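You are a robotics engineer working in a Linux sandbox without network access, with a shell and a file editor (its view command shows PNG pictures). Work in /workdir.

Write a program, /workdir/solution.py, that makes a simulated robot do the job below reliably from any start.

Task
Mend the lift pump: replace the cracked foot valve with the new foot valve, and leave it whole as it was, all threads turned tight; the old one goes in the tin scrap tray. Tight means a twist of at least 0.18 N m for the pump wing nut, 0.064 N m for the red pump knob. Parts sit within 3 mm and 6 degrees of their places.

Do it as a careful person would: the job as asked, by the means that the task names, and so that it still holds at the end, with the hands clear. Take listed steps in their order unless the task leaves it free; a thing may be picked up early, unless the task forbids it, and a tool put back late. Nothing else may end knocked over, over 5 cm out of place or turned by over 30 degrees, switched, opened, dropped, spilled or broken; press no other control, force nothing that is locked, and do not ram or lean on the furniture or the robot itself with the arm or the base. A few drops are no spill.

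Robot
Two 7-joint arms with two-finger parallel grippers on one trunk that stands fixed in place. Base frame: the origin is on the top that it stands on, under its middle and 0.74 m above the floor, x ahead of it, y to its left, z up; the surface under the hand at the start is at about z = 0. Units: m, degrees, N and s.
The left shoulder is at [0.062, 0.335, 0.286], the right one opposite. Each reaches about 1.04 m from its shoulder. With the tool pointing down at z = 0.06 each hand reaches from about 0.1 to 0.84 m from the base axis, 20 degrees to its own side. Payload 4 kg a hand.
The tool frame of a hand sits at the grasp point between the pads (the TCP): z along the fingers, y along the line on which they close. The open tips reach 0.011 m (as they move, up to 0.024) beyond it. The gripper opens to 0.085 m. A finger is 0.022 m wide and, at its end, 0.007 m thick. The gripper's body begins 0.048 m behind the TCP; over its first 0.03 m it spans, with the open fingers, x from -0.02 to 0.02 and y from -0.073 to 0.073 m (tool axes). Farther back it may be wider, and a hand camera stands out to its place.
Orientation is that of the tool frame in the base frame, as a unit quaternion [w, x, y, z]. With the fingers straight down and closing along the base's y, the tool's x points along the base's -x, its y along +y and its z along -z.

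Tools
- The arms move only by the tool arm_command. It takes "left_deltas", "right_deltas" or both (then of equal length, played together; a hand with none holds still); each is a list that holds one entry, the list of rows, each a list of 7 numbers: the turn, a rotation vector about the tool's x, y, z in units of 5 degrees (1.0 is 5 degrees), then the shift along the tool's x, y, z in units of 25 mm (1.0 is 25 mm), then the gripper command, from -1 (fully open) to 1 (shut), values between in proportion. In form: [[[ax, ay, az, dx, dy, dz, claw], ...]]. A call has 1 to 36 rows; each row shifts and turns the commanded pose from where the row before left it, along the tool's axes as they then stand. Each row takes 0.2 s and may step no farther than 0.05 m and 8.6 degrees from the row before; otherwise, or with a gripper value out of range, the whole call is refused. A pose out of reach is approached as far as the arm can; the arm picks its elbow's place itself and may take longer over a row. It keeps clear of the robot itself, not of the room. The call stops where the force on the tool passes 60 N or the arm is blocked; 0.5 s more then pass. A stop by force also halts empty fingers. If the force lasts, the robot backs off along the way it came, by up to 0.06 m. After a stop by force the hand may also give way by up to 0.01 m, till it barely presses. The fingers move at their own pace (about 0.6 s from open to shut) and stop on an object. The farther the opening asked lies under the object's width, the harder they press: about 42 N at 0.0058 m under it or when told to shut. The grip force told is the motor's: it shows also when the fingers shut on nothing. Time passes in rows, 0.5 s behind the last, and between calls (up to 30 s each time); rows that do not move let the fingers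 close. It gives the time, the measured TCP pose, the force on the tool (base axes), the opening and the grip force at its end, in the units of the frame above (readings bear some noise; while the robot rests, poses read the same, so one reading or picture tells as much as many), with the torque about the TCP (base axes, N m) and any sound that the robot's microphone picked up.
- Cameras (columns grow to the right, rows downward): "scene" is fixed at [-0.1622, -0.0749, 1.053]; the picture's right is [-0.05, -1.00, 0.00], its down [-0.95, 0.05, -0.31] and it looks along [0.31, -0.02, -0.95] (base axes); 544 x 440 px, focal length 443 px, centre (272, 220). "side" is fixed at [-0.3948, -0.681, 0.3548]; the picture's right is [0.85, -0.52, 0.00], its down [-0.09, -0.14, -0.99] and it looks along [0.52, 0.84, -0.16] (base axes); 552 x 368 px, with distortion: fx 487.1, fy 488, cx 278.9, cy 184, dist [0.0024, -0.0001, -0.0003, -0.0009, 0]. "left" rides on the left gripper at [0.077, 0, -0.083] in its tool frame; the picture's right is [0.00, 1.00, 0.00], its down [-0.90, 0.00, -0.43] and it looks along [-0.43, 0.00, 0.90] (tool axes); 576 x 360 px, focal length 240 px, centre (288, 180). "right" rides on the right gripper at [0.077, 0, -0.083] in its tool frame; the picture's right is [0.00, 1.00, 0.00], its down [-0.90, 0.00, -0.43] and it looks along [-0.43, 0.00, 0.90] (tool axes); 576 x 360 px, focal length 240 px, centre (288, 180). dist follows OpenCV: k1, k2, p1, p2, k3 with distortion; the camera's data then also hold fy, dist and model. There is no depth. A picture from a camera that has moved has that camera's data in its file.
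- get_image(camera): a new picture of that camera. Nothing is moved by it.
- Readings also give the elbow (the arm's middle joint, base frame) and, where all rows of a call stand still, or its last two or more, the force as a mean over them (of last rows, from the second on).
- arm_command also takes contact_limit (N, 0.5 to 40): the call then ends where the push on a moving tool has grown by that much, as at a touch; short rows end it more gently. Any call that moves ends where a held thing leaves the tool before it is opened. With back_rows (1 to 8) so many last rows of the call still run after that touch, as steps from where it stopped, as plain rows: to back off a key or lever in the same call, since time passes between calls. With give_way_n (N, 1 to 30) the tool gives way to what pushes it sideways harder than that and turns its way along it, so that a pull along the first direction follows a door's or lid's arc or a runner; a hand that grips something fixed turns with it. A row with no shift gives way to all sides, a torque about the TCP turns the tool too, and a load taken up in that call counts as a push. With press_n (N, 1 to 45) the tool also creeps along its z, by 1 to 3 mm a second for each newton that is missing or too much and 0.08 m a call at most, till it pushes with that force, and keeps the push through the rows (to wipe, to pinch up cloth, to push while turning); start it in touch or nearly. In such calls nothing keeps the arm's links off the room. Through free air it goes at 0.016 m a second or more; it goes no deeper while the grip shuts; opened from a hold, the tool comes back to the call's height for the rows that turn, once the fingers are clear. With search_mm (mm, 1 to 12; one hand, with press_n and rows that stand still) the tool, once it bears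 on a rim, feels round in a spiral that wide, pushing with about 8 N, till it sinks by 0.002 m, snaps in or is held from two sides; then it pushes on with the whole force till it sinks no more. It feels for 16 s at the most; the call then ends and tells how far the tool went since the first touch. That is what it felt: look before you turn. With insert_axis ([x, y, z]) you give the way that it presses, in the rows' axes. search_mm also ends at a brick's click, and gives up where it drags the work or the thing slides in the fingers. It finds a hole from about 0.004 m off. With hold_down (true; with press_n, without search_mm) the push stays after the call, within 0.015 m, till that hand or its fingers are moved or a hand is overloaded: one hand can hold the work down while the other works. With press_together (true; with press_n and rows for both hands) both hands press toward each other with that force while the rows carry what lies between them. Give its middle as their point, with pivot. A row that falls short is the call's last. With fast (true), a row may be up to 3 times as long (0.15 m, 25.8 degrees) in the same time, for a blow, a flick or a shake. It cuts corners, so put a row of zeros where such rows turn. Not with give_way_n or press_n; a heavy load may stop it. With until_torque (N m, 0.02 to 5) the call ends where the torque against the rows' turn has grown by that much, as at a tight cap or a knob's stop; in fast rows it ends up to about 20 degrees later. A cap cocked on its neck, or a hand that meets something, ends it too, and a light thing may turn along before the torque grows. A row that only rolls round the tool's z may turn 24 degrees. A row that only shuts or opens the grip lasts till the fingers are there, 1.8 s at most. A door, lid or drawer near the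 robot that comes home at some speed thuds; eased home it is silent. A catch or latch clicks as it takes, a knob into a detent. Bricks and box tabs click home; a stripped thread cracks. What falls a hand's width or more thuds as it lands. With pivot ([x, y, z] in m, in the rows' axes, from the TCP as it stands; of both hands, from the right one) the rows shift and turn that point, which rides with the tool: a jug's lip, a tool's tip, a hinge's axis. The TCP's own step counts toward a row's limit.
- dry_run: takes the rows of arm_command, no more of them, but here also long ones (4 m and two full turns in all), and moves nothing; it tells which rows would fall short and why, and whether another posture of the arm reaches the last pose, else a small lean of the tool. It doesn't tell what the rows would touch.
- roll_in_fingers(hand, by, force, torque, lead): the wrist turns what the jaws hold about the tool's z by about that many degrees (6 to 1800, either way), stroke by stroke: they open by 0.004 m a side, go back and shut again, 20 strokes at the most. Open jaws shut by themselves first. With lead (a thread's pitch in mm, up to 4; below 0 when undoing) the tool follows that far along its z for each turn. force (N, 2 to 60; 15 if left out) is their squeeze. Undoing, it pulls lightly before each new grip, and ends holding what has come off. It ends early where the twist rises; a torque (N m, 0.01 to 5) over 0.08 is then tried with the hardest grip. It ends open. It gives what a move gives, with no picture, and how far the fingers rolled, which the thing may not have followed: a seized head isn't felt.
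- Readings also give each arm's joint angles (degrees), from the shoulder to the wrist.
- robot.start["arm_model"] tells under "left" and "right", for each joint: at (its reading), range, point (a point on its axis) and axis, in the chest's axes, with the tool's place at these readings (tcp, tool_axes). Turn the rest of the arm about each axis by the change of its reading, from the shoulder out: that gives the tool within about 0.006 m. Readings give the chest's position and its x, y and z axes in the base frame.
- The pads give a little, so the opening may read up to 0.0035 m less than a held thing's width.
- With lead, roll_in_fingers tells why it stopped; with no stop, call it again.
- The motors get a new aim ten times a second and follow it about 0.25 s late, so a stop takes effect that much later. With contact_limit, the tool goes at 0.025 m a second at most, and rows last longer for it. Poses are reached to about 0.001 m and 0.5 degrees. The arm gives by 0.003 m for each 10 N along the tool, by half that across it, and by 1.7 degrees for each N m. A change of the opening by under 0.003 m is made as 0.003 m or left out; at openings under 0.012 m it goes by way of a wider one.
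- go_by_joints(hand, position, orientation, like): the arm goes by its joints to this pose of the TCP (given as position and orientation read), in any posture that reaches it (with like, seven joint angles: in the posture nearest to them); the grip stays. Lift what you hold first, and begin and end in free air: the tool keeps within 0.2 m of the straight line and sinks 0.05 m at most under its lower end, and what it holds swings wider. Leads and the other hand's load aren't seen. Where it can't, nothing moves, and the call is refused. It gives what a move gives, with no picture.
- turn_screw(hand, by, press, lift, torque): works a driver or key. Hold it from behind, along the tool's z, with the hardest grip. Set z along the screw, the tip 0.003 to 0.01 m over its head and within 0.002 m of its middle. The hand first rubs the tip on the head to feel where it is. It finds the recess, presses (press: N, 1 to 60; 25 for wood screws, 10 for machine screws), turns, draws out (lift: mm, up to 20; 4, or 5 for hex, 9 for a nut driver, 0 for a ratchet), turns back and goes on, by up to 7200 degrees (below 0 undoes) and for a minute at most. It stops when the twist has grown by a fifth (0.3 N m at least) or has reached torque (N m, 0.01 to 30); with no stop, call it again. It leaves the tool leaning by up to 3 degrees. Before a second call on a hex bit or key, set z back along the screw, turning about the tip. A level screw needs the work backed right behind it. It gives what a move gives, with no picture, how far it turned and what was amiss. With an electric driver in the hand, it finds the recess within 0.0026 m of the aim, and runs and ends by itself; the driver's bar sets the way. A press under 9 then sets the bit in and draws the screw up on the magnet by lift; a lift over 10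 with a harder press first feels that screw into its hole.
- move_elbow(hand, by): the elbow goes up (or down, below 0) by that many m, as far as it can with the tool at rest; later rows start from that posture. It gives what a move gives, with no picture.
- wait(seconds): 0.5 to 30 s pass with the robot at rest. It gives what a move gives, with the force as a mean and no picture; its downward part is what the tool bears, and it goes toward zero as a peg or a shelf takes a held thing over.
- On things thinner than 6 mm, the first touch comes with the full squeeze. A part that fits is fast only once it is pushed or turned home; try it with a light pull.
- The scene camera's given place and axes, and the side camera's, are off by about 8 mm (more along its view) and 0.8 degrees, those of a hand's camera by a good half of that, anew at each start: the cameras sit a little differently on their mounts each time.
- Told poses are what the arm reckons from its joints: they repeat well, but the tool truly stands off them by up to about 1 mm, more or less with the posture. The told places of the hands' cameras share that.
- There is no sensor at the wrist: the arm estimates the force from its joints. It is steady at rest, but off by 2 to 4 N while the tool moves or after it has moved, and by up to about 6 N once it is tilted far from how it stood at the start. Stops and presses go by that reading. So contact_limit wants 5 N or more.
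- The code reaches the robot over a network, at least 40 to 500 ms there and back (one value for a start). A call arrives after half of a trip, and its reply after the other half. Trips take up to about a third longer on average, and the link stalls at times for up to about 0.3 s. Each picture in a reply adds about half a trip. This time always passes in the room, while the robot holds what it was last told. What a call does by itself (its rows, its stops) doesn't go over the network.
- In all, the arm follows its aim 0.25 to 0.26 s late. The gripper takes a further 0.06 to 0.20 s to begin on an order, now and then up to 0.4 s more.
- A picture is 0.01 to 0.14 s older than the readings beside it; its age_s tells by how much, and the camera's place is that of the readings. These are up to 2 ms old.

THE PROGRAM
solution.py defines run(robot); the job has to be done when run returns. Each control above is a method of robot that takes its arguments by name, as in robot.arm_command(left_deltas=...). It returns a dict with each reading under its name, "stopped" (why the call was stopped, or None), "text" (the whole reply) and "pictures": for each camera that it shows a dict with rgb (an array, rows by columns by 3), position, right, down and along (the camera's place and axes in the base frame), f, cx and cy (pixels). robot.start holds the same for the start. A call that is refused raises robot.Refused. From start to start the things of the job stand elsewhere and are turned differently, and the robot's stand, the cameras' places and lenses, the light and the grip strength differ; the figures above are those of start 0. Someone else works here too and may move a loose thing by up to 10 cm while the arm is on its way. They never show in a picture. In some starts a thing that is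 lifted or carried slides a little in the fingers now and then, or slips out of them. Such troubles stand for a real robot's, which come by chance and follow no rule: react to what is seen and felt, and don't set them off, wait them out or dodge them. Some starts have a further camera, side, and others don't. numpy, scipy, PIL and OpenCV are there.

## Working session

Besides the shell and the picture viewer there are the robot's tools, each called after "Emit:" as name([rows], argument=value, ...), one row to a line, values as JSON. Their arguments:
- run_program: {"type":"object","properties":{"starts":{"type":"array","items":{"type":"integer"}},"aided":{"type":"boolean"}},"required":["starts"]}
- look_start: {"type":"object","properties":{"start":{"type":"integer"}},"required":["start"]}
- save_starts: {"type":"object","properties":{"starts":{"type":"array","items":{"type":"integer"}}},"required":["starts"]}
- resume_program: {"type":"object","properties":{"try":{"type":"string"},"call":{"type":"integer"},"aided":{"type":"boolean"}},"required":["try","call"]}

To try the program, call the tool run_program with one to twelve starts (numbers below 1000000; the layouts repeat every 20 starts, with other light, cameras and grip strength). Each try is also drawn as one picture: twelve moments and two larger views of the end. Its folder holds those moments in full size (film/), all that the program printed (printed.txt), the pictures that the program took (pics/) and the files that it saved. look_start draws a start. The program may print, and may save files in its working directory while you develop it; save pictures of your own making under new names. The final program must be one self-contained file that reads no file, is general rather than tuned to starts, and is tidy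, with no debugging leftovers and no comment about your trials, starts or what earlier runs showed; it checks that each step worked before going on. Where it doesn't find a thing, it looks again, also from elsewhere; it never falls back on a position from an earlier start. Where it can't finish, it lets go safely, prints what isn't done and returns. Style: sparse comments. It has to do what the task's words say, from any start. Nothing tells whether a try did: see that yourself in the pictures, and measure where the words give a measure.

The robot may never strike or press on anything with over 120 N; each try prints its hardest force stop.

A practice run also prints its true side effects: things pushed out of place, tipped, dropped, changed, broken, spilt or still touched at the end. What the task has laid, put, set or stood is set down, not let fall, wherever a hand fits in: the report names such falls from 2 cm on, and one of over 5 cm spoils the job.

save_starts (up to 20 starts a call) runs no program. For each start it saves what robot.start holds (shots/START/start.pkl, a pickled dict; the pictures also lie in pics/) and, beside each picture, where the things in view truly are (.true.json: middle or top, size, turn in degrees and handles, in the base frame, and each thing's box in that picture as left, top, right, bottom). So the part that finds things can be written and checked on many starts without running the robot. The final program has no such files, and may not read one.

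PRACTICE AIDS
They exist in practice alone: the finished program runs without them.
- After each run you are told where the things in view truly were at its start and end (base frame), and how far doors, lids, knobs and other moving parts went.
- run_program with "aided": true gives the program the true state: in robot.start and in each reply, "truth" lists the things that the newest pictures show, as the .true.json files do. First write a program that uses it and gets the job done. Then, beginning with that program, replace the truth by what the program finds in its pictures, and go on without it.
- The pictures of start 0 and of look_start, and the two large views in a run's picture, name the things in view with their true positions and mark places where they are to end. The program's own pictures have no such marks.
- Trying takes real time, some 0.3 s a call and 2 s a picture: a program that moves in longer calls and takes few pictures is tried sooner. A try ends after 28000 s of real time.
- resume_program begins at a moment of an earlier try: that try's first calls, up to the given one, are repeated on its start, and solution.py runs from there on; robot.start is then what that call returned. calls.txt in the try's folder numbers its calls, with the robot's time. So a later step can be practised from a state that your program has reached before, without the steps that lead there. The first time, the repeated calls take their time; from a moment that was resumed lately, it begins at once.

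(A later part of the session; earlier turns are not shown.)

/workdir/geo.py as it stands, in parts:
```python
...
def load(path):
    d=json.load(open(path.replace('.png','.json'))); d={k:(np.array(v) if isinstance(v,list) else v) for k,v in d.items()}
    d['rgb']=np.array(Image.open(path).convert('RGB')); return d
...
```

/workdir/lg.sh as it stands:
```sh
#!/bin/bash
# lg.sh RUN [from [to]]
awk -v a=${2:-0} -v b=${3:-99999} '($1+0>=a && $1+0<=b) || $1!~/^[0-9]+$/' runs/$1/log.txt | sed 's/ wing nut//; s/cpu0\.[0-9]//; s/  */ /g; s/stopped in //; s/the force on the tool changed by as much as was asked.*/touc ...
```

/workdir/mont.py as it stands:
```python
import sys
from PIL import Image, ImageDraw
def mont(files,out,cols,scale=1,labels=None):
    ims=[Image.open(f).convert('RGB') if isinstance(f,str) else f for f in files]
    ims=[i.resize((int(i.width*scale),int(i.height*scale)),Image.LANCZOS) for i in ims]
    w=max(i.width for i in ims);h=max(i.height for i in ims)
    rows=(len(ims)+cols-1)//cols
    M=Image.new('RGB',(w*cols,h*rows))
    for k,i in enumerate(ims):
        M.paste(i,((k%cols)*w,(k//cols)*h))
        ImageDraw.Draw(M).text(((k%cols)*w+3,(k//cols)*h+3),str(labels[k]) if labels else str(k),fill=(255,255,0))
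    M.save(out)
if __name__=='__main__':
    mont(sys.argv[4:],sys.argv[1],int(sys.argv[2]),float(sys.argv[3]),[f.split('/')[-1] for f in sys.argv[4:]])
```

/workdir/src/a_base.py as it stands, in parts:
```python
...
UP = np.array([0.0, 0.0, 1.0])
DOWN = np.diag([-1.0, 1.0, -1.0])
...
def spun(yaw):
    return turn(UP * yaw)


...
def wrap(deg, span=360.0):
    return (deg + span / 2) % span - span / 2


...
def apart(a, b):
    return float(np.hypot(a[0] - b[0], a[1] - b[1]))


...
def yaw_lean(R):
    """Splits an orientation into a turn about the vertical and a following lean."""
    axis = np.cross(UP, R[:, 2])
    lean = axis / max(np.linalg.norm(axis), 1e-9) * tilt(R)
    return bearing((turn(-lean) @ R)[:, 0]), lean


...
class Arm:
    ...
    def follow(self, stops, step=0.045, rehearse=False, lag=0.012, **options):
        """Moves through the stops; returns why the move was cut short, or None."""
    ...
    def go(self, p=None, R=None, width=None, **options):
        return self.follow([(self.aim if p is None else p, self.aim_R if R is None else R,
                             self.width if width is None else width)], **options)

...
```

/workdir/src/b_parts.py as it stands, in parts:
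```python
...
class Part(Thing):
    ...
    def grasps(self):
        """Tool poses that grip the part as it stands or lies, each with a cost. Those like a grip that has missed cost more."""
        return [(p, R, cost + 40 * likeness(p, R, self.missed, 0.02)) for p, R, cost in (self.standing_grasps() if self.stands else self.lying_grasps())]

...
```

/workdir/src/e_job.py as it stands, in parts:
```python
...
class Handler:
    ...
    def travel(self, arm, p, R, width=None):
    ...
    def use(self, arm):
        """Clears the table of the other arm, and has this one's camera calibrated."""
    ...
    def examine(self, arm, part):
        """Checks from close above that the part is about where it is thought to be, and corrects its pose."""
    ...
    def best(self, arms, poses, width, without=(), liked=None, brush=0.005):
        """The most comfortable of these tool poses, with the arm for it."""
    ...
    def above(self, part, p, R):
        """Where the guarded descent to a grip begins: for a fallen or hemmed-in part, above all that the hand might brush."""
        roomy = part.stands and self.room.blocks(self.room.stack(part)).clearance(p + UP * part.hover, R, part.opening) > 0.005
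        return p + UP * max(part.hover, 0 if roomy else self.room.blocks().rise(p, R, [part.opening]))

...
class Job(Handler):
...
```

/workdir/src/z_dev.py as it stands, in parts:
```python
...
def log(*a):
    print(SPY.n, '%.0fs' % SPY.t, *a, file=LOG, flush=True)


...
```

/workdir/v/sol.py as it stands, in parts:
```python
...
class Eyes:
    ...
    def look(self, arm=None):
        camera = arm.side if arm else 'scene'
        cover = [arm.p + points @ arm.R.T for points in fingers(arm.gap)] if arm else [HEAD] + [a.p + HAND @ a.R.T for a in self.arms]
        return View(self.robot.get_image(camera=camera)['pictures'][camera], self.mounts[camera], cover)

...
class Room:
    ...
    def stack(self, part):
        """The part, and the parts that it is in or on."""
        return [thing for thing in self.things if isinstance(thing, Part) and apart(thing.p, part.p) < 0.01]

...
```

```bash
cd /workdir && W=220 ./lg.sh 058_start11 | tail -42; cat > t61.py <<'EOF'
import pickle,sys,glob,numpy as np
S=pickle.load(open('runs/%s/shots.pkl'%sys.argv[1],'rb'))
for s in S:
    if s['n']<int(sys.argv[2]): continue
    T=[(o['name'][-7:],o['yaw'],o['tilt'],[round(c*1000) for c in o['centre']]) for o in s['truth'] if 'centre' in o and any(k in o['name'] for k in('knob','plunger','nut'))]
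    print(s['n'],s['tag'][:20],T)
EOF
python3 t61.py 058_start11 360; python3 t61.py 038_start203 340 | cut -c1-250;  W=220 ./lg.sh 038_start203 | awk '$1>340 && $1<385'
```

```text
423 681s study 1.0 first [346.2 -24.1 0. ] y-41 t0 ERR [ 2.2 -0.1 -0. ] dy-0.1 (true y139 t0) | r g85.2 F[ 0 -1 -1] cpu2.1
423 681s hunt first [346.2 -24.1 0. ] y-41 t0 ERR [ 2.2 -0.1 -0. ] dy-0.1 (true y139 t0) | r g85.2 F[ 0 -1 -1] cpu2.6
423 681s stand_up first [346.2 -24.1 0. ] y-41 t0 ERR [ 2.2 -0.1 -0. ] dy-0.1 (true y139 t0) | r g85.2 F[ 0 -1 -1] cpu3.5
426 685s match 0.88 of 1 first
426 685s examine 1.0 first [346.1 -23.7 0. ] y-41 t0 ERR [ 2.1 0.3 -0. ] dy-0.5 (true y139 t0) | r g56.4 F[ 1 -2 1] 
429 690s grip first [346.1 -23.7 0. ] y-41 t0 ERR [ 2.1 0.3 -0. ] dy-0.5 (true y139 t0) | r g14.8 F[ 2 -1 1] 
430 691s pull 1.0 first [345.6 -24.4 7.9] y-41 t0 ERR [ 1.6 -0.3 7.9] dy-0.4 (true y139 t0) | r g14.8 F[ 1 -2 -2] 
434 695s match 0.80 of 1 first
434 695s check_grip first [210. -50.9 171. ] y-61 t0 ERR [ 1. 1.1 -1. ] dy0.8 (true y118 t0) | r g14.8 F[ 1 0 -1] 
436 698s stop: row 1 (right): touch
436 698s lower -0.0006 first [211. -50.6 147.4] y-62 t0 ERR [ 2. 1.5 -24.6] dy-0.2 (true y118 t0) | r g14.8 F[ 0 -1 0] 
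436 698s insert 1.0 first [211. -50.6 147.4] y-62 t0 ERR [ 2. 1.5 -24.6] dy-0.2 (true y118 t0) | r g14.8 F[ 0 -1 0] 
439 702s pull 0.0 first [210.8 -50.7 147.4] y-132 t0 ERR [ 1.9 1.3 -24.6] dy-70.2 (true y118 t0) | r g14.8 F[0 0 0] 
441 704s release first [210.8 -50.7 148. ] y-132 t0 ERR [ 1.8 1.3 -24. ] dy-70.2 (true y118 t0) | r g34.0 F[ 0 -2 0] 
443 705s match 0.86 of 1 first
443 705s examine 1.0 first [211.3 -51.5 148. ] y-135 t0 ERR [ 1.3 -0.5 -0. ] dy-0.6 (true y46 t0) | r g34.0 F[ 1 0 -1] 
443 705s start_thread first [211.2 -51.2 147.8] y-135 t0 ERR [ 1.2 -0.2 -0.2] dy-0.6 (true y46 t0) | r g34.0 F[ 1 0 -1] cpu7.1
443 705s fasten first [211.2 -51.2 147.8] y-135 t0 ERR [ 1.2 -0.2 -0.2] dy-0.6 (true y46 t0) | r g34.0 F[ 1 0 -1] cpu7.1
443 705s == step 10 fasten second
446 710s match 0.90 of 1 second
446 710s examine 1.0 second [332.1 94.7 0. ] y-46 t0 ERR [ 2.1 -0.3 0. ] dy-0.7 (true y-45 t0) | r g56.0 F[ 1 0 -1] 
449 715s grip second [332.1 94.7 0. ] y-46 t0 ERR [ 2.1 -0.3 0. ] dy-0.7 (true y-45 t0) | r g14.8 F[ 1 -2 -1] 
450 716s pull 1.0 second [332.3 94.3 8.1] y-46 t0 ERR [ 2.4 -0.7 8.1] dy-0.6 (true y-45 t0) | r g14.8 F[ 1 -2 -2] 
454 719s match 0.93 of 1 second
454 719s check_grip second [211.3 61.3 170.8] y-61 t0 ERR [ 1.3 0.3 -0.2] dy-0.3 (true y-61 t0) | r g14.8 F[ 1 -2 -1] 
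456 722s stop: row 1 (right): touch
456 722s lower -0.0007 second [211. 62.1 147.3] y-62 t0 ERR [ 1. 1. -23.7] dy-1.3 (true y-61 t0) | r g14.0 F[-1 0 -3] 
456 722s insert 1.0 second [211. 62.1 147.3] y-62 t0 ERR [ 1. 1. -23.7] dy-1.3 (true y-61 t0) | r g14.0 F[-1 0 -3] 
458 725s pull 1.0 second [212. 61.3 155.2] y-132 t0 ERR [ 1.9 0.3 -15.8] dy-71.2 (true y-61 t0) | r g14.0 F[ 0 -1 -4] 
461 728s match 0.94 of 1 second
461 728s check_grip second [210.6 60.9 174.5] y-37 t0 ERR [ 0.7 -0.1 -1.5] dy5.1 (true y-42 t1) | r g14.0 F[ 1 -2 -4] 
463 731s stop: row 1 (right): touch
463 731s lower 0.0014 second [210.9 61.8 149.4] y-62 t0 ERR [ 0.9 0.8 -26.6] dy-20.4 (true y-42 t1) | r g14.0 F[ 0 -1 -1] 
464 739s stop: row 3 (right): it sank and bears again, or is held from two sides
464 739s insert 1.0 second [210.7 61.3 147.3] y-62 t2 ERR [ 0.7 0. -28.7] dy-20.2 (true y-42 t1) | r g14.0 F[-1 0 0] 
467 743s pull 0.0 second [211.5 61.8 146.5] y-131 t1 ERR [ 1.4 0.9 -29.5] dy-89.3 (true y-42 t1) | r g14.0 F[ 3 3 -1] 
469 745s release second [211.5 61.8 148. ] y-131 t0 ERR [ 1.5 0.8 -28. ] dy-89.3 (true y-42 t1) | r g34.4 F[ 2 -1 -3] 
471 747s match 0.90 of 1 second
471 747s examine 1.0 second [211.4 60.9 148. ] y-136 t0 ERR [ 1.4 -0.1 -0. ] dy-0.7 (true y-135 t0) | r g34.4 F[1 0 0] 
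471 747s start_thread second [211.6 61. 147.8] y-136 t0 ERR [ 1.6 0. -0.2] dy-0.7 (true y-135 t0) | r g34.4 F[1 0 0] 
471 747s fasten second [211.6 61. 147.8] y-136 t0 ERR [ 1.6 0. -0.2] dy-0.7 (true y-135 t0) | r g34.4 F[1 0 0] 
471 747s == step 11 <lambda>
361 cover_is_down plunge [('plunger', -89.0, 1, [210, 5, 148]), ('ing nut', -45.0, 0, [330, 95, 11]), ('ing nut', -19.0, 43, [316, 9, 13]), ('mp knob', -89.0, 1, [209, 4, 223])]
366 examine plunger [('plunger', -89.0, 0, [210, 6, 119]), ('ing nut', -45.0, 0, [330, 95, 11]), ('ing nut', -19.0, 43, [316, 9, 13]), ('mp knob', -89.0, 0, [210, 6, 195])]
377 examine first wing n [('plunger', -89.0, 0, [210, 6, 119]), ('ing nut', -45.0, 0, [330, 95, 11]), ('ing nut', -19.0, 43, [316, 9, 13]), ('mp knob', -89.0, 0, [210, 6, 195])]
380 hunt first wing nut [('plunger', -89.0, 0, [210, 6, 119]), ('ing nut', -45.0, 0, [330, 95, 11]), ('ing nut', -19.0, 43, [316, 9, 13]), ('mp knob', -89.0, 0, [210, 6, 195])]
384 study first wing nut [('plunger', -89.0, 0, [210, 6, 119]), ('ing nut', -45.0, 0, [330, 95, 11]), ('ing nut', -19.0, 43, [316, 9, 13]), ('mp knob', -89.0, 0, [210, 6, 195])]
387 study first wing nut [('plunger', -89.0, 0, [210, 6, 119]), ('ing nut', -45.0, 0, [330, 95, 11]), ('ing nut', -19.0, 43, [316, 9, 13]), ('mp knob', -89.0, 0, [210, 6, 195])]
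390 study first wing nut [('plunger', -89.0, 0, [210, 6, 119]), ('ing nut', -45.0, 0, [330, 95, 11]), ('ing nut', -19.0, 43, [316, 9, 13]), ('mp knob', -89.0, 0, [210, 6, 195])]
393 examine first wing n [('plunger', -89.0, 0, [210, 6, 119]), ('ing nut', -45.0, 0, [330, 95, 11]), ('ing nut', -19.0, 43, [316, 9, 13]), ('mp knob', -89.0, 0, [210, 6, 195])]
404 check_grip first win [('plunger', -89.0, 0, [210, 6, 119]), ('ing nut', -45.0, 0, [330, 95, 11]), ('ing nut', 136.0, 3, [345, -24, 60]), ('mp knob', -89.0, 0, [210, 6, 195])]
413 hunt first wing nut [('plunger', -93.0, 0, [211, 7, 119]), ('ing nut', -45.0, 0, [330, 95, 11]), ('ing nut', 139.0, 0, [344, -24, 11]), ('mp knob', -93.0, 0, [211, 6, 195])]
416 study first wing nut [('plunger', -93.0, 0, [211, 7, 119]), ('ing nut', -45.0, 0, [330, 95, 11]), ('ing nut', 139.0, 0, [344, -24, 11]), ('mp knob', -93.0, 0, [211, 6, 195])]
419 study first wing nut [('plunger', -93.0, 0, [211, 7, 119]), ('ing nut', -45.0, 0, [330, 95, 11]), ('ing nut', 139.0, 0, [344, -24, 11]), ('mp knob', -93.0, 0, [211, 6, 195])]
423 study first wing nut [('plunger', -93.0, 0, [211, 7, 119]), ('ing nut', -45.0, 0, [330, 95, 11]), ('ing nut', 139.0, 0, [344, -24, 11]), ('mp knob', -93.0, 0, [211, 6, 195])]
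426 examine first wing n [('plunger', -93.0, 0, [211, 7, 119]), ('ing nut', -45.0, 0, [330, 95, 11]), ('ing nut', 139.0, 0, [344, -24, 11]), ('mp knob', -93.0, 0, [211, 6, 195])]
434 check_grip first win [('plunger', -93.0, 0, [211, 7, 119]), ('ing nut', -45.0, 0, [330, 95, 11]), ('ing nut', 118.0, 0, [209, -52, 183]), ('mp knob', -93.0, 0, [211, 6, 195])]
443 examine first wing n [('plunger', -93.0, 0, [211, 7, 119]), ('ing nut', -45.0, 0, [330, 95, 11]), ('ing nut', 46.0, 0, [210, -51, 159]), ('mp knob', -93.0, 0, [211, 6, 195])]
446 examine second wing  [('plunger', -93.0, 0, [211, 7, 119]), ('ing nut', -45.0, 0, [330, 95, 11]), ('ing nut', 46.0, 0, [210, -51, 159]), ('mp knob', -93.0, 0, [211, 6, 195])]
454 check_grip second wi [('plunger', -93.0, 0, [211, 7, 119]), ('ing nut', -61.0, 0, [210, 61, 182]), ('ing nut', 46.0, 0, [210, -51, 159]), ('mp knob', -93.0, 0, [211, 6, 195])]
461 check_grip second wi [('plunger', -93.0, 0, [211, 7, 119]), ('ing nut', -42.0, 1, [210, 61, 187]), ('ing nut', 46.0, 0, [210, -51, 159]), ('mp knob', -93.0, 0, [211, 6, 195])]
471 examine second wing  [('plunger', -93.0, 2, [210, 5, 119]), ('ing nut', -135.0, 0, [210, 61, 159]), ('ing nut', 46.0, 0, [210, -51, 159]), ('mp knob', -82.0, 2, [209, 3, 195])]
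340 felt [('plunger', 179.0, 0, [455, 90, 119]), ('ing nut', -166.0, 0, [511, 90, 153]), ('ing nut', -160.0, 0, [399, 90, 153]), ('mp knob', 179.0, 0, [455, 90, 195])]
342 felt [('plunger', 179.0, 0, [455, 90, 119]), ('ing nut', -169.0, 0, [511, 90, 153]), ('ing nut', -160.0, 0, [399, 90, 153]), ('mp knob', 179.0, 0, [455, 90, 195])]
344 felt [('plunger', 179.0, 0, [455, 90, 119]), ('ing nut', -172.0, 0, [511, 90, 153]), ('ing nut', -160.0, 0, [399, 90, 153]), ('mp knob', 179.0, 0, [455, 90, 195])]
346 felt [('plunger', 179.0, 0, [455, 90, 119]), ('ing nut', -174.0, 0, [511, 90, 153]), ('ing nut', -160.0, 0, [399, 90, 153]), ('mp knob', 179.0, 0, [455, 90, 195])]
348 felt [('plunger', 179.0, 0, [455, 90, 119]), ('ing nut', -176.0, 0, [511, 90, 153]), ('ing nut', -160.0, 0, [399, 90, 153]), ('mp knob', 179.0, 0, [455, 90, 195])]
350 felt [('plunger', 179.0, 0, [455, 90, 119]), ('ing nut', -177.0, 0, [511, 90, 153]), ('ing nut', -160.0, 0, [399, 90, 153]), ('mp knob', 179.0, 0, [455, 90, 195])]
352 felt [('plunger', 179.0, 0, [455, 90, 119]), ('ing nut', -178.0, 0, [511, 90, 153]), ('ing nut', -160.0, 0, [399, 90, 153]), ('mp knob', 179.0, 0, [455, 90, 195])]
354 felt [('plunger', 179.0, 0, [455, 90, 119]), ('ing nut', -179.0, 0, [511, 90, 153]), ('ing nut', -160.0, 0, [399, 90, 153]), ('mp knob', 179.0, 0, [455, 90, 195])]
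357 examine second wing  [('plunger', 179.0, 0, [455, 90, 119]), ('ing nut', -179.0, 0, [511, 90, 153]), ('ing nut', -160.0, 0, [399, 90, 153]), ('mp knob', 179.0, 0, [455, 90, 195])]
361 examine first wing n [('plunger', 179.0, 0, [455, 90, 119]), ('ing nut', -179.0, 0, [511, 90, 153]), ('ing nut', -160.0, 0, [399, 90, 153]), ('mp knob', 179.0, 0, [455, 90, 195])]
366 felt [('plunger', 179.0, 0, [455, 90, 119]), ('ing nut', -179.0, 0, [511, 90, 153]), ('ing nut', -160.0, 0, [399, 90, 153]), ('mp knob', 179.0, 0, [455, 90, 195])]
368 felt [('plunger', 179.0, 0, [455, 90, 119]), ('ing nut', -179.0, 0, [511, 90, 153]), ('ing nut', -160.0, 0, [399, 90, 153]), ('mp knob', 179.0, 0, [455, 90, 195])]
370 felt [('plunger', 179.0, 0, [455, 90, 119]), ('ing nut', -179.0, 0, [511, 90, 153]), ('ing nut', -160.0, 0, [399, 90, 153]), ('mp knob', 179.0, 0, [455, 90, 195])]
372 felt [('plunger', 179.0, 0, [455, 90, 119]), ('ing nut', -179.0, 0, [511, 90, 153]), ('ing nut', -160.0, 0, [399, 90, 153]), ('mp knob', 179.0, 0, [455, 90, 195])]
374 felt [('plunger', 179.0, 0, [455, 90, 119]), ('ing nut', -179.0, 0, [511, 90, 153]), ('ing nut', -160.0, 0, [399, 90, 153]), ('mp knob', 179.0, 0, [455, 90, 195])]
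376 felt [('plunger', 179.0, 0, [455, 90, 119]), ('ing nut', -179.0, 0, [511, 90, 153]), ('ing nut', -161.0, 0, [399, 90, 153]), ('mp knob', 179.0, 0, [455, 90, 195])]
379 examine first wing n [('plunger', 179.0, 0, [455, 90, 119]), ('ing nut', -179.0, 0, [511, 90, 153]), ('ing nut', -161.0, 0, [399, 90, 153]), ('mp knob', 179.0, 0, [455, 90, 195])]
381 examine second wing  [('plunger', -129.0, 0, [455, 89, 119]), ('ing nut', -179.0, 0, [511, 90, 153]), ('ing nut', -161.0, 0, [399, 90, 153]), ('mp knob', -93.0, 0, [455, 89, 195])]
386 felt [('plunger', -129.0, 0, [455, 89, 119]), ('ing nut', -179.0, 0, [511, 90, 153]), ('ing nut', -161.0, 0, [399, 90, 153]), ('mp knob', -93.0, 0, [455, 89, 195])]
388 felt [('plunger', -129.0, 0, [455, 89, 119]), ('ing nut', -179.0, 0, [511, 90, 153]), ('ing nut', -161.0, 0, [399, 90, 153]), ('mp knob', -93.0, 0, [455, 89, 195])]
390 felt [('plunger', -129.0, 0, [455, 89, 119]), ('ing nut', -179.0, 0, [511, 90, 153]), ('ing nut', -161.0, 0, [399, 90, 153]), ('mp knob', -93.0, 0, [455, 89, 195])]
392 felt [('plunger', -129.0, 0, [455, 89, 119]), ('ing nut', -179.0, 0, [511, 90, 153]), ('ing nut', -161.0, 0, [399, 90, 153]), ('mp knob', -93.0, 0, [455, 89, 195])]
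394 felt [('plunger', -129.0, 0, [455, 89, 119]), ('ing nut', -179.0, 0, [511, 90, 153]), ('ing nut', -161.0, 0, [399, 90, 153]), ('mp knob', -93.0, 0, [455, 89, 195])]
396 felt [('plunger', -129.0, 0, [455, 89, 119]), ('ing nut', -179.0, 0, [511, 90, 153]), ('ing nut', -161.0, 0, [399, 90, 153]), ('mp knob', -93.0, 0, [455, 89, 195])]
398 felt [('plunger', -129.0, 0, [455, 89, 119]), ('ing nut', -179.0, 0, [511, 90, 153]), ('ing nut', -161.0, 0, [399, 90, 153]), ('mp knob', -93.0, 0, [455, 89, 195])]
400 felt [('plunger', -129.0, 0, [455, 89, 119]), ('ing nut', -180.0, 0, [511, 90, 153]), ('ing nut', -161.0, 0, [399, 90, 153]), ('mp knob', -93.0, 0, [455, 89, 195])]
402 felt [('plunger', -129.0, 0, [455, 89, 119]), ('ing nut', -180.0, 0, [511, 90, 153]), ('ing nut', -161.0, 0, [399, 90, 153]), ('mp knob', -93.0, 0, [455, 89, 195])]
404 felt [('plunger', -129.0, 0, [455, 89, 119]), ('ing nut', 180.0, 0, [511, 90, 153]), ('ing nut', -161.0, 0, [399, 90, 153]), ('mp knob', -93.0, 0, [455, 89, 195])]
406 felt [('plunger', -129.0, 0, [455, 89, 119]), ('ing nut', 179.0, 0, [511, 90, 153]), ('ing nut', -161.0, 0, [399, 90, 153]), ('mp knob', -93.0, 0, [455, 89, 195])]
408 felt [('plunger', -129.0, 0, [455, 89, 119]), ('ing nut', 179.0, 0, [511, 90, 153]), ('ing nut', -161.0, 0, [399, 90, 153]), ('mp knob', -93.0, 0, [455, 89, 195])]
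411 examine second wing  [('plunger', -129.0, 0, [455, 89, 119]), ('ing nut', 179.0, 0, [511, 90, 153]), ('ing nut', -161.0, 0, [399, 90, 153]), ('mp knob', -93.0, 0, [455, 89, 195])]
342 511s felt push 17.8 way 13.9 lag [0. 0. 0.] F[-0.6 17.8 1.6] twist 0.41 tips [27.3 10.6 9. ] true 9 (pump 11)
344 512s felt push 20.0 way 14.8 lag [ 0.2 1.5 -0.3] F[-1. 20. 2.2] twist 0.37 tips [27.6 9.5 8.7] true 6 (pump 8)
346 513s felt push 23.0 way 15.0 lag [ 0.2 3.3 -0.3] F[-1.8 23. 2.9] twist 0.41 tips [27.6 9.3 8.7] true 4 (pump 6)
348 514s felt push 24.2 way 15.6 lag [ 0. 4.1 -0.2] F[-2.3 24.2 3.6] twist 0.42 tips [27.4 8.8 8.7] true 2 (pump 4)
350 515s felt push 25.5 way 16.0 lag [ 0.1 4.9 -0.2] F[-2.4 25.5 3.6] twist 0.44 tips [27.5 8.4 8.7] true 1 (pump 3)
352 516s felt push 25.7 way 16.2 lag [ 0.2 5.6 -0.2] F[-2.6 25.7 3.6] twist 0.45 tips [27.5 8.2 8.7] true -0 (pump 2)
354 518s felt push 26.8 way 16.5 lag [ 0.3 6.2 -0.2] F[-2.6 26.8 4. ] twist 0.47 tips [27.6 8. 8.7] true -1 (pump 1)
357 521s match 0.77 of 1 second
357 521s examine 1.0 second [511. 89. 142.] y177 t0 ERR [-0. -1. -0.] dy-3.5 (true y-179 t0) | l g34.0 F[-1 2 -1] 
357 521s push_wing 1.0 second [510.7 88.8 142. ] y177 t0 ERR [-0.3 -1.2 0. ] dy-3.5 (true y-179 t0) | l g34.0 F[-1 2 -1] cpu1.0
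357 521s fasten second [510.7 88.8 142. ] y177 t0 ERR [-0.3 -1.2 0. ] dy-3.5 (true y-179 t0) | l g34.0 F[-1 2 -1] cpu1.8
357 521s == step 11 <lambda>
359 524s REPUSH
361 526s match 0.65 of 1 first
361 526s match 0.65 of 6 first
361 526s examine 1.0 first [396.6 89.5 142. ] y-162 t0 ERR [-2.4 -0.5 0. ] dy-2.4 (true y-160 t0) | l g34.0 F[-1 1 0] 
366 532s felt push -0.5 way 4.4 lag [-0.1 -0.4 -0.3] F[ 1.5 -0.5 -0.3] twist 0.02 tips [26. 19.4 8.7] true 17 (pump 20)
368 533s felt push -0.2 way 8.5 lag [-0.4 -0.5 -0.6] F[ 0.6 -0.2 -0.7] twist 0.13 tips [25.7 15.3 8.4] true 17 (pump 20)
370 534s felt push 2.2 way 11.4 lag [ 0.7 0.6 -0.7] F[ 1.4 2.2 -0.8] twist 0.11 tips [26.7 12.5 8.3] true 17 (pump 20)
372 535s felt push 7.7 way 12.3 lag [ 0.7 3.7 -0.6] F[ 0.7 7.7 -1.8] twist 0.16 tips [26.7 11.8 8.4] true 17 (pump 20)
374 536s felt push 13.1 way 13.0 lag [ 0.7 7. -0.8] F[ 0.6 13.1 -3.1] twist 0.26 tips [26.7 11.2 8.2] true 17 (pump 20)
376 537s felt push 1.3 way 23.3 lag [ 3.1 0.1 -1.7] F[ 3.9 1.3 -0.9] twist 0.22 tips [29.2 0.5 7.3] true 16 (pump 19)
379 540s match 0.69 of 1 first
379 540s match 0.70 of 6 first
379 540s examine 1.0 first [396.3 89.1 142. ] y-163 t0 ERR [-2.7 -0.9 -0. ] dy-2.3 (true y-161 t0) | l g34.0 F[-1 0 0] 
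379 540s push_wing 0.0 first [397.4 89.2 142. ] y-163 t0 ERR [-1.6 -0.8 0. ] dy-2.3 (true y-161 t0) | l g34.0 F[-1 0 0] 
379 540s REPUSH
381 542s match 0.79 of 1 second
381 542s examine 1.0 second [510.9 88.8 142. ] y178 t0 ERR [-0.1 -1.2 0. ] dy-3.3 (true y-179 t0) | l g34.0 F[-1 0 1] 
```

```bash
cd /workdir && sed -n 80,175p src/z_dev.py; cat hook_probe.py | head -40
```

```text
def traced(cls, name):
    inner = getattr(cls, name)

    def outer(self, *a, **k):
        part = next((x for x in a if isinstance(x, Thing)), None) or next((x.load for x in a if isinstance(x, Arm)), None)
        SPY.tag, t0 = name + ' ' + (part.name if part else ''), time.process_time()
        try:
            r = inner(self, *a, **k)
        except Exception as e:
            log(name, 'RAISED', type(e).__name__, e)
            raise
        arm = self.active
        log(name, '->', round(float(r), 4) if isinstance(r, (bool, float, np.bool_)) else '', off(part) if part else '',
            '| %s g%.1f F%s' % (arm.side[0], arm.gap * 1000, np.round(arm.force).astype(int)) if arm else '', 'cpu%.1f' % (time.process_time() - t0))
        if name == 'survey':
            for t in (self.stand, self.tray, self.leaflet, self.new, *self.nuts):
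                log('  ', off(t), t.seen)
            log('   mounts', {k: np.round(m * [1e3, 1e3, 1e3, 1, 1, 1], 1).tolist() for k, m in self.eyes.mounts.items()})
        if HOOK:
            HOOK(self, name, part)
        return r
    outer.__name__ = name
    setattr(cls, name, outer)


for name in ('survey', 'hunt', 'study', 'examine', 'grip', 'check_grip', 'lower', 'release', 'stand_up', 'recover', 'find_tray', 'pull', 'insert',
             'cover_is_down', 'press_cover', 'start_thread', 'fasten', 'spin_down', 'push_wing'):
    traced(Job, name)
_best, _tray, _attempt = Eyes.best, Eyes.tray, Job.attempt


def best(self, things, views):
    r = _best(self, things, views)
    if r[1]:
        log('     match %.2f of %d %s' % (r[0], len(things), r[1].name))
    return r


def tray(self, *a):
    r = _tray(self, *a)
    log('     tray %.2f' % r[0], r[1] and np.round(r[1][0] * 1000))
    return r


def attempt(self, step, *args):
    SPY.k += 1
    if SNAP and SPY.k < SNAP[0]:
        return
    log('== step', SPY.k, step.__name__, *[a.name for a in args])
    SPY.snaps[SPY.k] = SPY.n, state(self)
    return _attempt(self, step, *args)


Eyes.best, Eyes.tray, Job.attempt = best, tray, attempt
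SHOOT = False


def felt(self, nut, push, way, wing):
    arm, stud, W = self.worker, self.home(nut), spun(wing)
    F, T = np.array(arm.force), np.array(SPY.reply[arm.side + '_ft_torque'])
    tips, yaw = (arm.p + TIP * arm.R[:, 2] - stud) @ W * 1000, ''
    if SHOOT:
        SPY.tag = 'felt'
        self.eyes.look(arm)
        o = [o for o in SPY.truth if 'wing nut' in o['name'] and apart(o['centre'], stud) < 0.01]
        yaw = o and 'true %.0f (pump %.0f)' % (wrap(o[0]['yaw'] - wing, 180), wrap(o[0]['yaw'] - self.stand.yaw, 180))
    log('   felt push %.1f way %.1f lag %s F%s twist %.2f tips %s' % (push, way * 1000, np.round((arm.p - arm.aim) @ W * 1000, 1), np.round(F @ W, 1), (T + np.cross(arm.p - stud, F))[2], np.round(tips, 1)), yaw)


Job.felt = felt


def run(robot):
    global SPY
    SPY = Spy(robot)
    SPY.k = -1
    if SNAP:
        SPY.n, SPY.start = SNAP[1], SNAP[3]
    SPY.job = job = Job(SPY)
    if SNAP:
        restore(job, base64.b64decode(SNAP[2]))
    try:
        job.run()
    except Exception:
        log(traceback.format_exc())
        print(traceback.format_exc()[-600:])
    finally:
        pickle.dump(SPY.shots, open('shots.pkl', 'wb'))
        pickle.dump(SPY.snaps, open('snaps.pkl', 'wb'))
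def long_rows(arm, stops):
    p, R, out = arm.aim, arm.aim_R, []
    for q, Q in stops:
        out.append([*map(float, turn_of(R.T @ Q) / 5), *map(float, R.T @ (q - p) / 0.025), 0.0]); p, R = q, Q
    return out

def probe(self):
    res = []
    for arm in self.arms:
        self.withdraw(arm)
    for arm in self.arms[:1]:
        self.use(arm)
        for r in (0.28, 0.33, 0.38, 0.45, 0.52, 0.6):
            for az in (-20, 10, 30, 50, 70, 85):
                for roll in (-110, -85, -60, 60, 85, 110):
                    spot = at(arm.shoulder + r * heading(az * arm.sign), 0.016)
                    yaw = az * arm.sign + arm.sign * (roll - 180)
                    R = upright(yaw, 65); p = spot - TIP * R[:, 2]
                    if not (arm.reaches(p, R) and arm.reaches(p + 0.05 * UP, R)):
                        continue
                    over, plumb = at(p, 0.1), upright(yaw)
                    a = self.room.route(arm, over, plumb, 0.05)
                    a = [s[:2] for s in a[::len(a) // 10 + 1]] + [(over, plumb)]
                    keep = arm.aim, arm.aim_R
                    arm.aim, arm.aim_R = over, plumb
                    b = [s[:2] for s in self.room.route(arm, p + 0.05 * UP, R, 0.05)][:22] + [(p + 0.025 * UP, R), (p, R)]
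                    arm.aim, arm.aim_R = keep
                    t = self.robot.dry_run(**{arm.side + '_deltas': [long_rows(arm, a + b)]})['text']
                    w = p - WRIST * R[:, 2] - arm.shoulder
                    log('P', arm.side, r, az, roll, 'inward %.0f level %.3f far %.3f' % (arm.inward(p, R), np.hypot(*w[:2]), np.linalg.norm(w)), np.round(arm.posture(p, R)).astype(int), len(a), len(a + b), t[:420].replace('\n', ' '))
Job.run = probe
```

```bash
cd /workdir && cat > hook_knob.py <<'EOF'
def knob_probe(self):
    arm, pl = self.use(self.worker), self.plunger
    _, p, R = self.best([arm], pl.grasps(), pl.opening, self.room.stack(pl))
    self.travel(arm, self.above(pl, p, R), R, pl.opening)
    self.examine(arm, pl)
    _, p, R = self.best([arm], pl.grasps(), pl.opening, self.room.stack(pl))
    def show(tag, pic=True):
        T, F, y = SPY.reply[arm.side + '_ft_torque'], arm.force, arm.yaw
        if pic:
            self.eyes.look(arm)
        tr = {o['name']: o for o in SPY.truth}
        log('K', tag, 'yaw %.1f aim %.1f' % (y, yaw_lean(arm.aim_R @ DOWN)[0]), 'T', T, 'F', F, 'gap %.4f' % arm.gap, [(k[-6:], tr[k]['yaw']) for k in ('red pump knob', 'pump plunger', 'pump barrel', 'white rod guide') if k in tr])
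    show('above')
    arm.go(p, R)
    arm.follow([(arm.aim, arm.aim_R, arm.width)] * 3)
    show('open')
    arm.go(width=0)
    arm.follow([(arm.aim, arm.aim_R, 0)] * 3)
    show('shut')
    for by in [-2] * 14 + [2] * 14 + [-2] * 14:
        arm.follow([(arm.aim, spun(by) @ arm.aim_R, 0)] * 3)
        show(by)
    arm.go(width=0.06)
    show('open')
    arm.go(arm.aim + UP * 0.06)
Job.run = knob_probe
EOF
python3 build.py resume 058_start11 11 hook_knob.py
```

```text
resume at call 471
```

Emit:
resume_program(try="058_start11", call=471, aided=true)

```text
start 11: the program ran to its end; ended at 820 s after 97 calls; force stops 0; side effects: none; picture: runs/059_start11/film.png
truly, at the start (base frame, m): new foot valve middle [0.166, -0.283, 0.011], turned 30.0 degrees; pump barrel middle [0.19, 0.005, 0.075], turned -90.0 degrees; pump plunger middle [0.21, 0.005, 0.119], turned -90.0 degrees; white rod guide middle [0.21, 0.005, 0.123], turned -90.0 degrees; pump cover middle [0.21, 0.005, 0.142], turned -90.0 degrees; pump wing nut middle [0.21, 0.061, 0.153], turned -90.0 degrees; pump wing nut middle [0.21, -0.051, 0.153], turned -90.0 degrees; red pump knob middle [0.21, 0.005, 0.195], turned -90.0 degrees; tin scrap tray top [0.259, 0.219, 0.004], turned -95.0 degrees; leaflet middle [0.5, -0.019, 0.133], turned -102.0 degrees; tin scrap tray middle [0.259, 0.219, 0.012], turned -95.0 degrees
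truly, at the end (base frame, m): new foot valve middle [0.21, 0.005, 0.041], turned 96.0 degrees; pump barrel middle [0.191, 0.007, 0.075], turned -93.0 degrees; pump plunger middle [0.21, 0.005, 0.119], turned -121.0 degrees; white rod guide middle [0.21, 0.005, 0.123], turned -93.0 degrees; pump cover middle [0.209, 0.004, 0.142], turned -90.0 degrees; pump wing nut middle [0.21, 0.061, 0.159], turned -135.0 degrees; pump wing nut middle [0.21, -0.051, 0.159], turned 46.0 degrees; red pump knob middle [0.209, 0.004, 0.195], turned -110.0 degrees; cracked foot valve middle [0.262, 0.223, 0.015], turned -105.0 degrees; tin scrap tray top [0.259, 0.219, 0.004], turned -95.0 degrees; leaflet middle [0.5, -0.019, 0.133], turned -102.0 degrees; tin scrap tray middle [0.259, 0.219, 0.012], turned -95.0 degrees
```

```bash
cd /workdir && grep " K " runs/059_start11/log.txt | cut -c1-220
```

```text
475 750s K above yaw 179.3 aim 179.6 T [-0.27, -0.01, 0.01] F [0.0, 1.5, -3.2] gap 0.0652 [('p knob', -82.0), ('lunger', -93.0), ('barrel', -93.0), (' guide', -93.0)]
478 753s K open yaw 179.4 aim 179.5 T [-0.14, 0.24, 0.01] F [2.2, 0.1, 0.3] gap 0.0652 [('p knob', -82.0), ('lunger', -93.0), ('barrel', -93.0), (' guide', -93.0)]
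481 756s K shut yaw 179.4 aim 179.5 T [-0.15, 0.22, -0.01] F [2.0, 0.2, 0.3] gap 0.0376 [('p knob', -82.0), ('lunger', -93.0), ('barrel', -93.0), (' guide', -93.0)]
483 758s K -2 yaw 177.4 aim 177.5 T [0.07, 0.3, -0.03] F [2.6, -1.2, 1.1] gap 0.0376 [('p knob', -84.0), ('lunger', -95.0), ('barrel', -93.0), (' guide', -93.0)]
485 759s K -2 yaw 175.5 aim 175.5 T [0.17, 0.4, 0.07] F [3.1, -0.9, 0.8] gap 0.0376 [('p knob', -86.0), ('lunger', -97.0), ('barrel', -93.0), (' guide', -93.0)]
487 760s K -2 yaw 173.5 aim 173.5 T [0.27, 0.34, 0.01] F [3.0, -1.7, 0.0] gap 0.0376 [('p knob', -88.0), ('lunger', -99.0), ('barrel', -93.0), (' guide', -93.0)]
489 762s K -2 yaw 171.3 aim 171.5 T [0.26, 0.39, 0.0] F [2.7, -1.6, 0.3] gap 0.0376 [('p knob', -91.0), ('lunger', -101.0), ('barrel', -93.0), (' guide', -93.0)]
491 763s K -2 yaw 169.6 aim 169.5 T [0.44, 0.29, 0.03] F [2.6, -2.1, -0.4] gap 0.0376 [('p knob', -92.0), ('lunger', -103.0), ('barrel', -93.0), (' guide', -93.0)]
493 765s K -2 yaw 167.3 aim 167.5 T [0.37, 0.23, 0.05] F [2.5, -2.2, -0.6] gap 0.0376 [('p knob', -95.0), ('lunger', -105.0), ('barrel', -93.0), (' guide', -93.0)]
495 766s K -2 yaw 165.6 aim 165.5 T [0.41, 0.05, 0.09] F [1.7, -2.6, -0.5] gap 0.0376 [('p knob', -96.0), ('lunger', -107.0), ('barrel', -93.0), (' guide', -93.0)]
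497 768s K -2 yaw 163.7 aim 163.5 T [0.3, 0.04, 0.07] F [1.1, -1.5, -1.2] gap 0.0376 [('p knob', -98.0), ('lunger', -109.0), ('barrel', -93.0), (' guide', -93.0)]
499 769s K -2 yaw 161.4 aim 161.5 T [0.1, 0.08, 0.03] F [1.0, -1.1, -1.6] gap 0.0376 [('p knob', -101.0), ('lunger', -111.0), ('barrel', -93.0), (' guide', -93.0)]
501 770s K -2 yaw 159.5 aim 159.5 T [0.04, 0.04, -0.01] F [1.2, -0.5, -1.5] gap 0.0376 [('p knob', -102.0), ('lunger', -113.0), ('barrel', -93.0), (' guide', -93.0)]
503 772s K -2 yaw 157.5 aim 157.5 T [0.17, 0.03, 0.05] F [1.0, -0.6, -1.9] gap 0.0376 [('p knob', -104.0), ('lunger', -115.0), ('barrel', -93.0), (' guide', -93.0)]
505 773s K -2 yaw 155.6 aim 155.5 T [0.17, 0.05, 0.03] F [1.0, -1.0, -1.8] gap 0.0376 [('p knob', -106.0), ('lunger', -117.0), ('barrel', -93.0), (' guide', -93.0)]
507 775s K -2 yaw 153.7 aim 153.5 T [0.25, 0.19, -0.05] F [1.3, -1.0, -2.0] gap 0.0376 [('p knob', -108.0), ('lunger', -119.0), ('barrel', -93.0), (' guide', -93.0)]
509 776s K -2 yaw 151.4 aim 151.5 T [0.28, 0.16, 0.03] F [1.4, -0.9, -1.6] gap 0.0376 [('p knob', -111.0), ('lunger', -121.0), ('barrel', -93.0), (' guide', -93.0)]
511 778s K 2 yaw 153.3 aim 153.5 T [0.21, 0.2, 0.03] F [1.2, -0.2, -1.2] gap 0.0376 [('p knob', -109.0), ('lunger', -119.0), ('barrel', -93.0), (' guide', -93.0)]
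513 779s K 2 yaw 155.5 aim 155.5 T [0.12, 0.16, -0.08] F [1.2, -0.2, -0.9] gap 0.0376 [('p knob', -106.0), ('lunger', -117.0), ('barrel', -93.0), (' guide', -93.0)]
515 781s K 2 yaw 157.4 aim 157.5 T [0.28, 0.11, 0.0] F [0.9, -0.9, -1.0] gap 0.0376 [('p knob', -105.0), ('lunger', -115.0), ('barrel', -93.0), (' guide', -93.0)]
517 782s K 2 yaw 159.2 aim 159.5 T [0.43, 0.08, -0.03] F [0.6, -1.2, -1.5] gap 0.0376 [('p knob', -103.0), ('lunger', -113.0), ('barrel', -93.0), (' guide', -93.0)]
519 784s K 2 yaw 161.6 aim 161.5 T [0.42, 0.06, 0.03] F [0.5, -1.6, -1.6] gap 0.0376 [('p knob', -100.0), ('lunger', -111.0), ('barrel', -93.0), (' guide', -93.0)]
521 785s K 2 yaw 163.3 aim 163.5 T [0.17, 0.02, -0.02] F [0.6, -0.7, -1.9] gap 0.0376 [('p knob', -99.0), ('lunger', -109.0), ('barrel', -93.0), (' guide', -93.0)]
523 786s K 2 yaw 165.5 aim 165.5 T [-0.1, -0.02, 0.1] F [0.2, -0.4, -1.4] gap 0.0376 [('p knob', -97.0), ('lunger', -107.0), ('barrel', -93.0), (' guide', -93.0)]
525 788s K 2 yaw 167.4 aim 167.5 T [-0.14, -0.09, 0.03] F [0.2, -0.3, -2.1] gap 0.0376 [('p knob', -95.0), ('lunger', -105.0), ('barrel', -93.0), (' guide', -93.0)]
527 789s K 2 yaw 169.4 aim 169.5 T [-0.04, -0.04, -0.01] F [0.1, -0.2, -2.6] gap 0.0376 [('p knob', -92.0), ('lunger', -103.0), ('barrel', -93.0), (' guide', -93.0)]
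529 791s K 2 yaw 171.4 aim 171.5 T [0.11, -0.04, -0.06] F [0.5, -0.4, -2.1] gap 0.0376 [('p knob', -91.0), ('lunger', -101.0), ('barrel', -93.0), (' guide', -93.0)]
531 792s K 2 yaw 173.3 aim 173.5 T [-0.01, -0.05, -0.17] F [0.3, -0.5, -1.2] gap 0.0376 [('p knob', -89.0), ('lunger', -99.0), ('barrel', -93.0), (' guide', -93.0)]
533 794s K 2 yaw 175.2 aim 175.5 T [-0.09, 0.07, -0.13] F [1.0, 0.5, -1.3] gap 0.0376 [('p knob', -87.0), ('lunger', -97.0), ('barrel', -93.0), (' guide', -93.0)]
535 795s K 2 yaw 177.6 aim 177.5 T [0.13, 0.01, -0.01] F [1.2, -0.1, -1.3] gap 0.0376 [('p knob', -84.0), ('lunger', -95.0), ('barrel', -93.0), (' guide', -93.0)]
537 797s K 2 yaw 179.7 aim 179.5 T [0.09, -0.08, 0.16] F [1.1, -0.3, -1.2] gap 0.0376 [('p knob', -82.0), ('lunger', -93.0), ('barrel', -93.0), (' guide', -93.0)]
539 798s K -2 yaw 177.7 aim 177.5 T [0.14, 0.0, 0.03] F [1.3, -0.5, -1.5] gap 0.0376 [('p knob', -84.0), ('lunger', -95.0), ('barrel', -93.0), (' guide', -93.0)]
541 800s K -2 yaw 175.5 aim 175.5 T [0.06, 0.04, 0.04] F [1.5, 0.0, -1.4] gap 0.0376 [('p knob', -86.0), ('lunger', -97.0), ('barrel', -93.0), (' guide', -93.0)]
543 801s K -2 yaw 173.5 aim 173.5 T [0.03, 0.23, 0.06] F [2.3, -0.3, -1.1] gap 0.0376 [('p knob', -88.0), ('lunger', -99.0), ('barrel', -93.0), (' guide', -93.0)]
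545 802s K -2 yaw 171.6 aim 171.5 T [0.05, 0.04, 0.03] F [1.8, -1.1, -0.9] gap 0.0376 [('p knob', -90.0), ('lunger', -101.0), ('barrel', -93.0), (' guide', -93.0)]
547 804s K -2 yaw 169.7 aim 169.5 T [0.06, 0.01, -0.03] F [1.6, -0.6, -1.0] gap 0.0376 [('p knob', -92.0), ('lunger', -103.0), ('barrel', -93.0), (' guide', -93.0)]
549 805s K -2 yaw 167.4 aim 167.5 T [0.15, 0.14, -0.02] F [1.9, -0.8, -1.4] gap 0.0376 [('p knob', -95.0), ('lunger', -105.0), ('barrel', -93.0), (' guide', -93.0)]
551 807s K -2 yaw 165.5 aim 165.5 T [0.07, 0.12, -0.05] F [1.2, -1.5, -1.8] gap 0.0376 [('p knob', -96.0), ('lunger', -107.0), ('barrel', -93.0), (' guide', -93.0)]
553 808s K -2 yaw 163.4 aim 163.5 T [-0.03, 0.3, 0.0] F [1.9, -0.5, -1.2] gap 0.0376 [('p knob', -98.0), ('lunger', -109.0), ('barrel', -93.0), (' guide', -93.0)]
555 810s K -2 yaw 161.2 aim 161.5 T [-0.04, 0.28, 0.01] F [1.7, 0.0, -1.6] gap 0.0376 [('p knob', -101.0), ('lunger', -111.0), ('barrel', -93.0), (' guide', -93.0)]
557 811s K -2 yaw 159.6 aim 159.5 T [-0.02, 0.18, -0.01] F [0.6, 0.3, -1.1] gap 0.0376 [('p knob', -102.0), ('lunger', -113.0), ('barrel', -93.0), (' guide', -93.0)]
559 813s K -2 yaw 157.6 aim 157.5 T [0.06, 0.18, -0.05] F [1.3, 0.3, -1.6] gap 0.0376 [('p knob', -104.0), ('lunger', -115.0), ('barrel', -93.0), (' guide', -93.0)]
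561 814s K -2 yaw 155.4 aim 155.5 T [0.05, 0.2, -0.03] F [1.7, 0.1, -1.4] gap 0.0376 [('p knob', -107.0), ('lunger', -117.0), ('barrel', -93.0), (' guide', -93.0)]
563 816s K -2 yaw 153.5 aim 153.5 T [-0.03, 0.4, -0.14] F [2.5, 0.4, -1.2] gap 0.0376 [('p knob', -108.0), ('lunger', -119.0), ('barrel', -93.0), (' guide', -93.0)]
565 817s K -2 yaw 151.8 aim 151.5 T [-0.01, 0.36, -0.07] F [2.6, 0.2, -0.8] gap 0.0376 [('p knob', -110.0), ('lunger', -121.0), ('barrel', -93.0), (' guide', -93.0)]
567 818s K open yaw 151.8 aim 151.5 T [-0.04, 0.31, -0.09] F [2.5, 0.0, -1.0] gap 0.0604 [('p knob', -110.0), ('lunger', -121.0), ('barrel', -93.0), (' guide', -93.0)]
```

```bash
cd /workdir && cat > t62.py <<'EOF'
import pickle,sys,glob,numpy as np,re
from dv import wrap,apart
rows=[]
for f in sorted(glob.glob('runs/*/shots.pkl')):
    if f<'runs/030': continue
    try: S=pickle.load(open(f,'rb'))
    except Exception as e: continue
    prev=None
    for s in S:
        T={o['name']:o for o in s.get('truth') or [] if 'centre' in o}
        N=[o for o in s.get('truth') or [] if 'wing nut' in o['name'] and 'centre' in o]
        if 'red pump knob' not in T or 'pump cover' not in T: continue
        k,c=T['red pump knob'],T['pump cover']
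        if abs(k['centre'][2]-.195)>.002: break
        on=[o for o in N if .15<o['centre'][2]<.165]
        if prev and len(on)<len(prev[0]) and len(N)==2:
            gone=[o for o in prev[0] if all(apart(o['centre'],q['centre'])>.01 for q in on)]
            if gone: rows.append((round(wrap(gone[0]['yaw']-c['yaw'],180)),round(wrap(k['yaw']-prev[1]['yaw'])),round(1000*apart(k['centre'],prev[1]['centre'])),f[5:-10]))
        prev=(on,k) if len(N)==2 else prev
rows.sort()
print(len(rows)); print([r[:3] for r in rows])
EOF
python3 t62.py
```

```text
200
[(-54, 0, 0), (-52, 0, 0), (-52, 0, 0), (-52, 0, 0), (-51, 0, 0), (-51, 0, 0), (-51, 0, 0), (-51, 0, 0), (-51, 0, 0), (-51, 0, 0), (-51, 0, 0), (-51, 0, 0), (-51, 0, 0), (-51, 0, 0), (-51, 0, 0), (-50, 0, 0), (-50, 0, 0), (-50, 0, 0), (-50, 0, 0), (-50, 0, 0), (-50, 0, 0), (-50, 0, 0), (-50, 0, 0), (-50, 0, 0), (-50, 0, 0), (-50, 0, 0), (-50, 0, 0), (-50, 0, 0), (-50, 0, 0), (-50, 0, 0), (-49, 0, 0), (-49, 0, 0), (-49, 0, 0), (-49, 0, 0), (-49, 0, 0), (-49, 0, 0), (-49, 0, 0), (-49, 0, 0), (-49, 0, 0), (-49, 0, 0), (-49, 0, 0), (-49, 0, 0), (-48, 0, 0), (-48, 0, 0), (-48, 0, 0), (-48, 0, 0), (-48, 0, 0), (-48, 0, 0), (-48, 0, 0), (-48, 0, 0), (-48, 0, 0), (-48, 0, 0), (-48, 0, 0), (-48, 0, 0), (-48, 0, 0), (-48, 0, 0), (-48, 0, 0), (-48, 0, 0), (-48, 0, 0), (-48, 0, 0), (-47, 0, 0), (-47, 0, 0), (-47, 0, 0), (-47, 0, 0), (-47, 0, 0), (-47, 0, 0), (-47, 0, 0), (-47, 0, 0), (-47, 0, 0), (-47, 0, 0), (-47, 0, 0), (-47, 0, 0), (-47, 0, 0), (-47, 0, 0), (-47, 0, 0), (-47, 0, 0), (-47, 0, 0), (-47, 0, 0), (-47, 0, 0), (-47, 0, 0), (-46, 0, 0), (-46, 0, 0), (-46, 0, 0), (-46, 0, 0), (-46, 0, 0), (-46, 0, 0), (-46, 0, 0), (-46, 0, 0), (-46, 0, 0), (-45, 0, 0), (-45, 0, 0), (-45, 0, 0), (-45, 0, 0), (-45, 0, 0), (-45, 0, 0), (-45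, 0, 0), (-45, 0, 0), (-45, 0, 0), (-44, 0, 0), (-44, 0, 0), (-43, 0, 0), (-43, 0, 0), (-41, 0, 0), (-40, 0, 0), (-40, 0, 0), (-39, 0, 0), (-39, 0, 0), (-38, 0, 0), (-38, 0, 0), (-38, 0, 0), (-38, 0, 0), (-38, 0, 0), (-38, 0, 0), (-38, 0, 0), (-38, 0, 0), (-38, 0, 0), (-37, 0, 0), (-37, 0, 0), (-37, 0, 0), (-37, 0, 0), (-37, 0, 0), (-37, 0, 0), (-37, 0, 0), (-37, 0, 0), (-37, 0, 0), (-37, 0, 0), (-36, 0, 0), (-36, 0, 0), (-36, 0, 0), (-36, 0, 0), (-36, 0, 0), (-36, 0, 0), (-36, 0, 0), (-36, 0, 0), (-36, 0, 0), (-36, 0, 0), (-36, 0, 0), (-36, 0, 0), (-36, 0, 0), (-35, 0, 0), (-35, 0, 0), (-35, 0, 0), (-35, 0, 0), (-35, 0, 0), (-35, 0, 0), (-35, 0, 0), (-35, 0, 0), (-35, 0, 0), (-34, 0, 0), (-34, 0, 0), (-34, 0, 0), (-34, 0, 0), (-34, 0, 0), (-34, 0, 0), (-34, 0, 0), (-34, 0, 0), (-34, 0, 0), (-34, 0, 0), (-34, 0, 0), (-34, 0, 0), (-34, 0, 0), (-34, 0, 0), (-34, 0, 0), (-34, 0, 0), (-34, 0, 0), (-34, 0, 0), (-34, 0, 0), (-34, 0, 0), (-33, 0, 0), (-33, 0, 0), (-33, 0, 0), (-33, 0, 0), (-33, 0, 0), (-33, 0, 0), (-33, 0, 0), (-33, 0, 0), (-32, 0, 0), (-32, 0, 0), (-32, 0, 0), (-32, 0, 0), (-32, 0, 0), (-32, 0, 0), (-32, 0, 0), (-32, 0, 0), (-32, 0, 0), (-32, 0, 0), (-31, 0, 0), (-31, 0, 0), (-31, 0, 0), (-31, 0, 0), (-31, 0, 0), (-31, 0, 0), (-30, 0, 0), (-30, 0, 0), (-30, 0, 0), (-29, 0, 0), (-26, 0, 0), (-24, 0, 0), (-22, 0, 0), (44, 0, 0)]
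```

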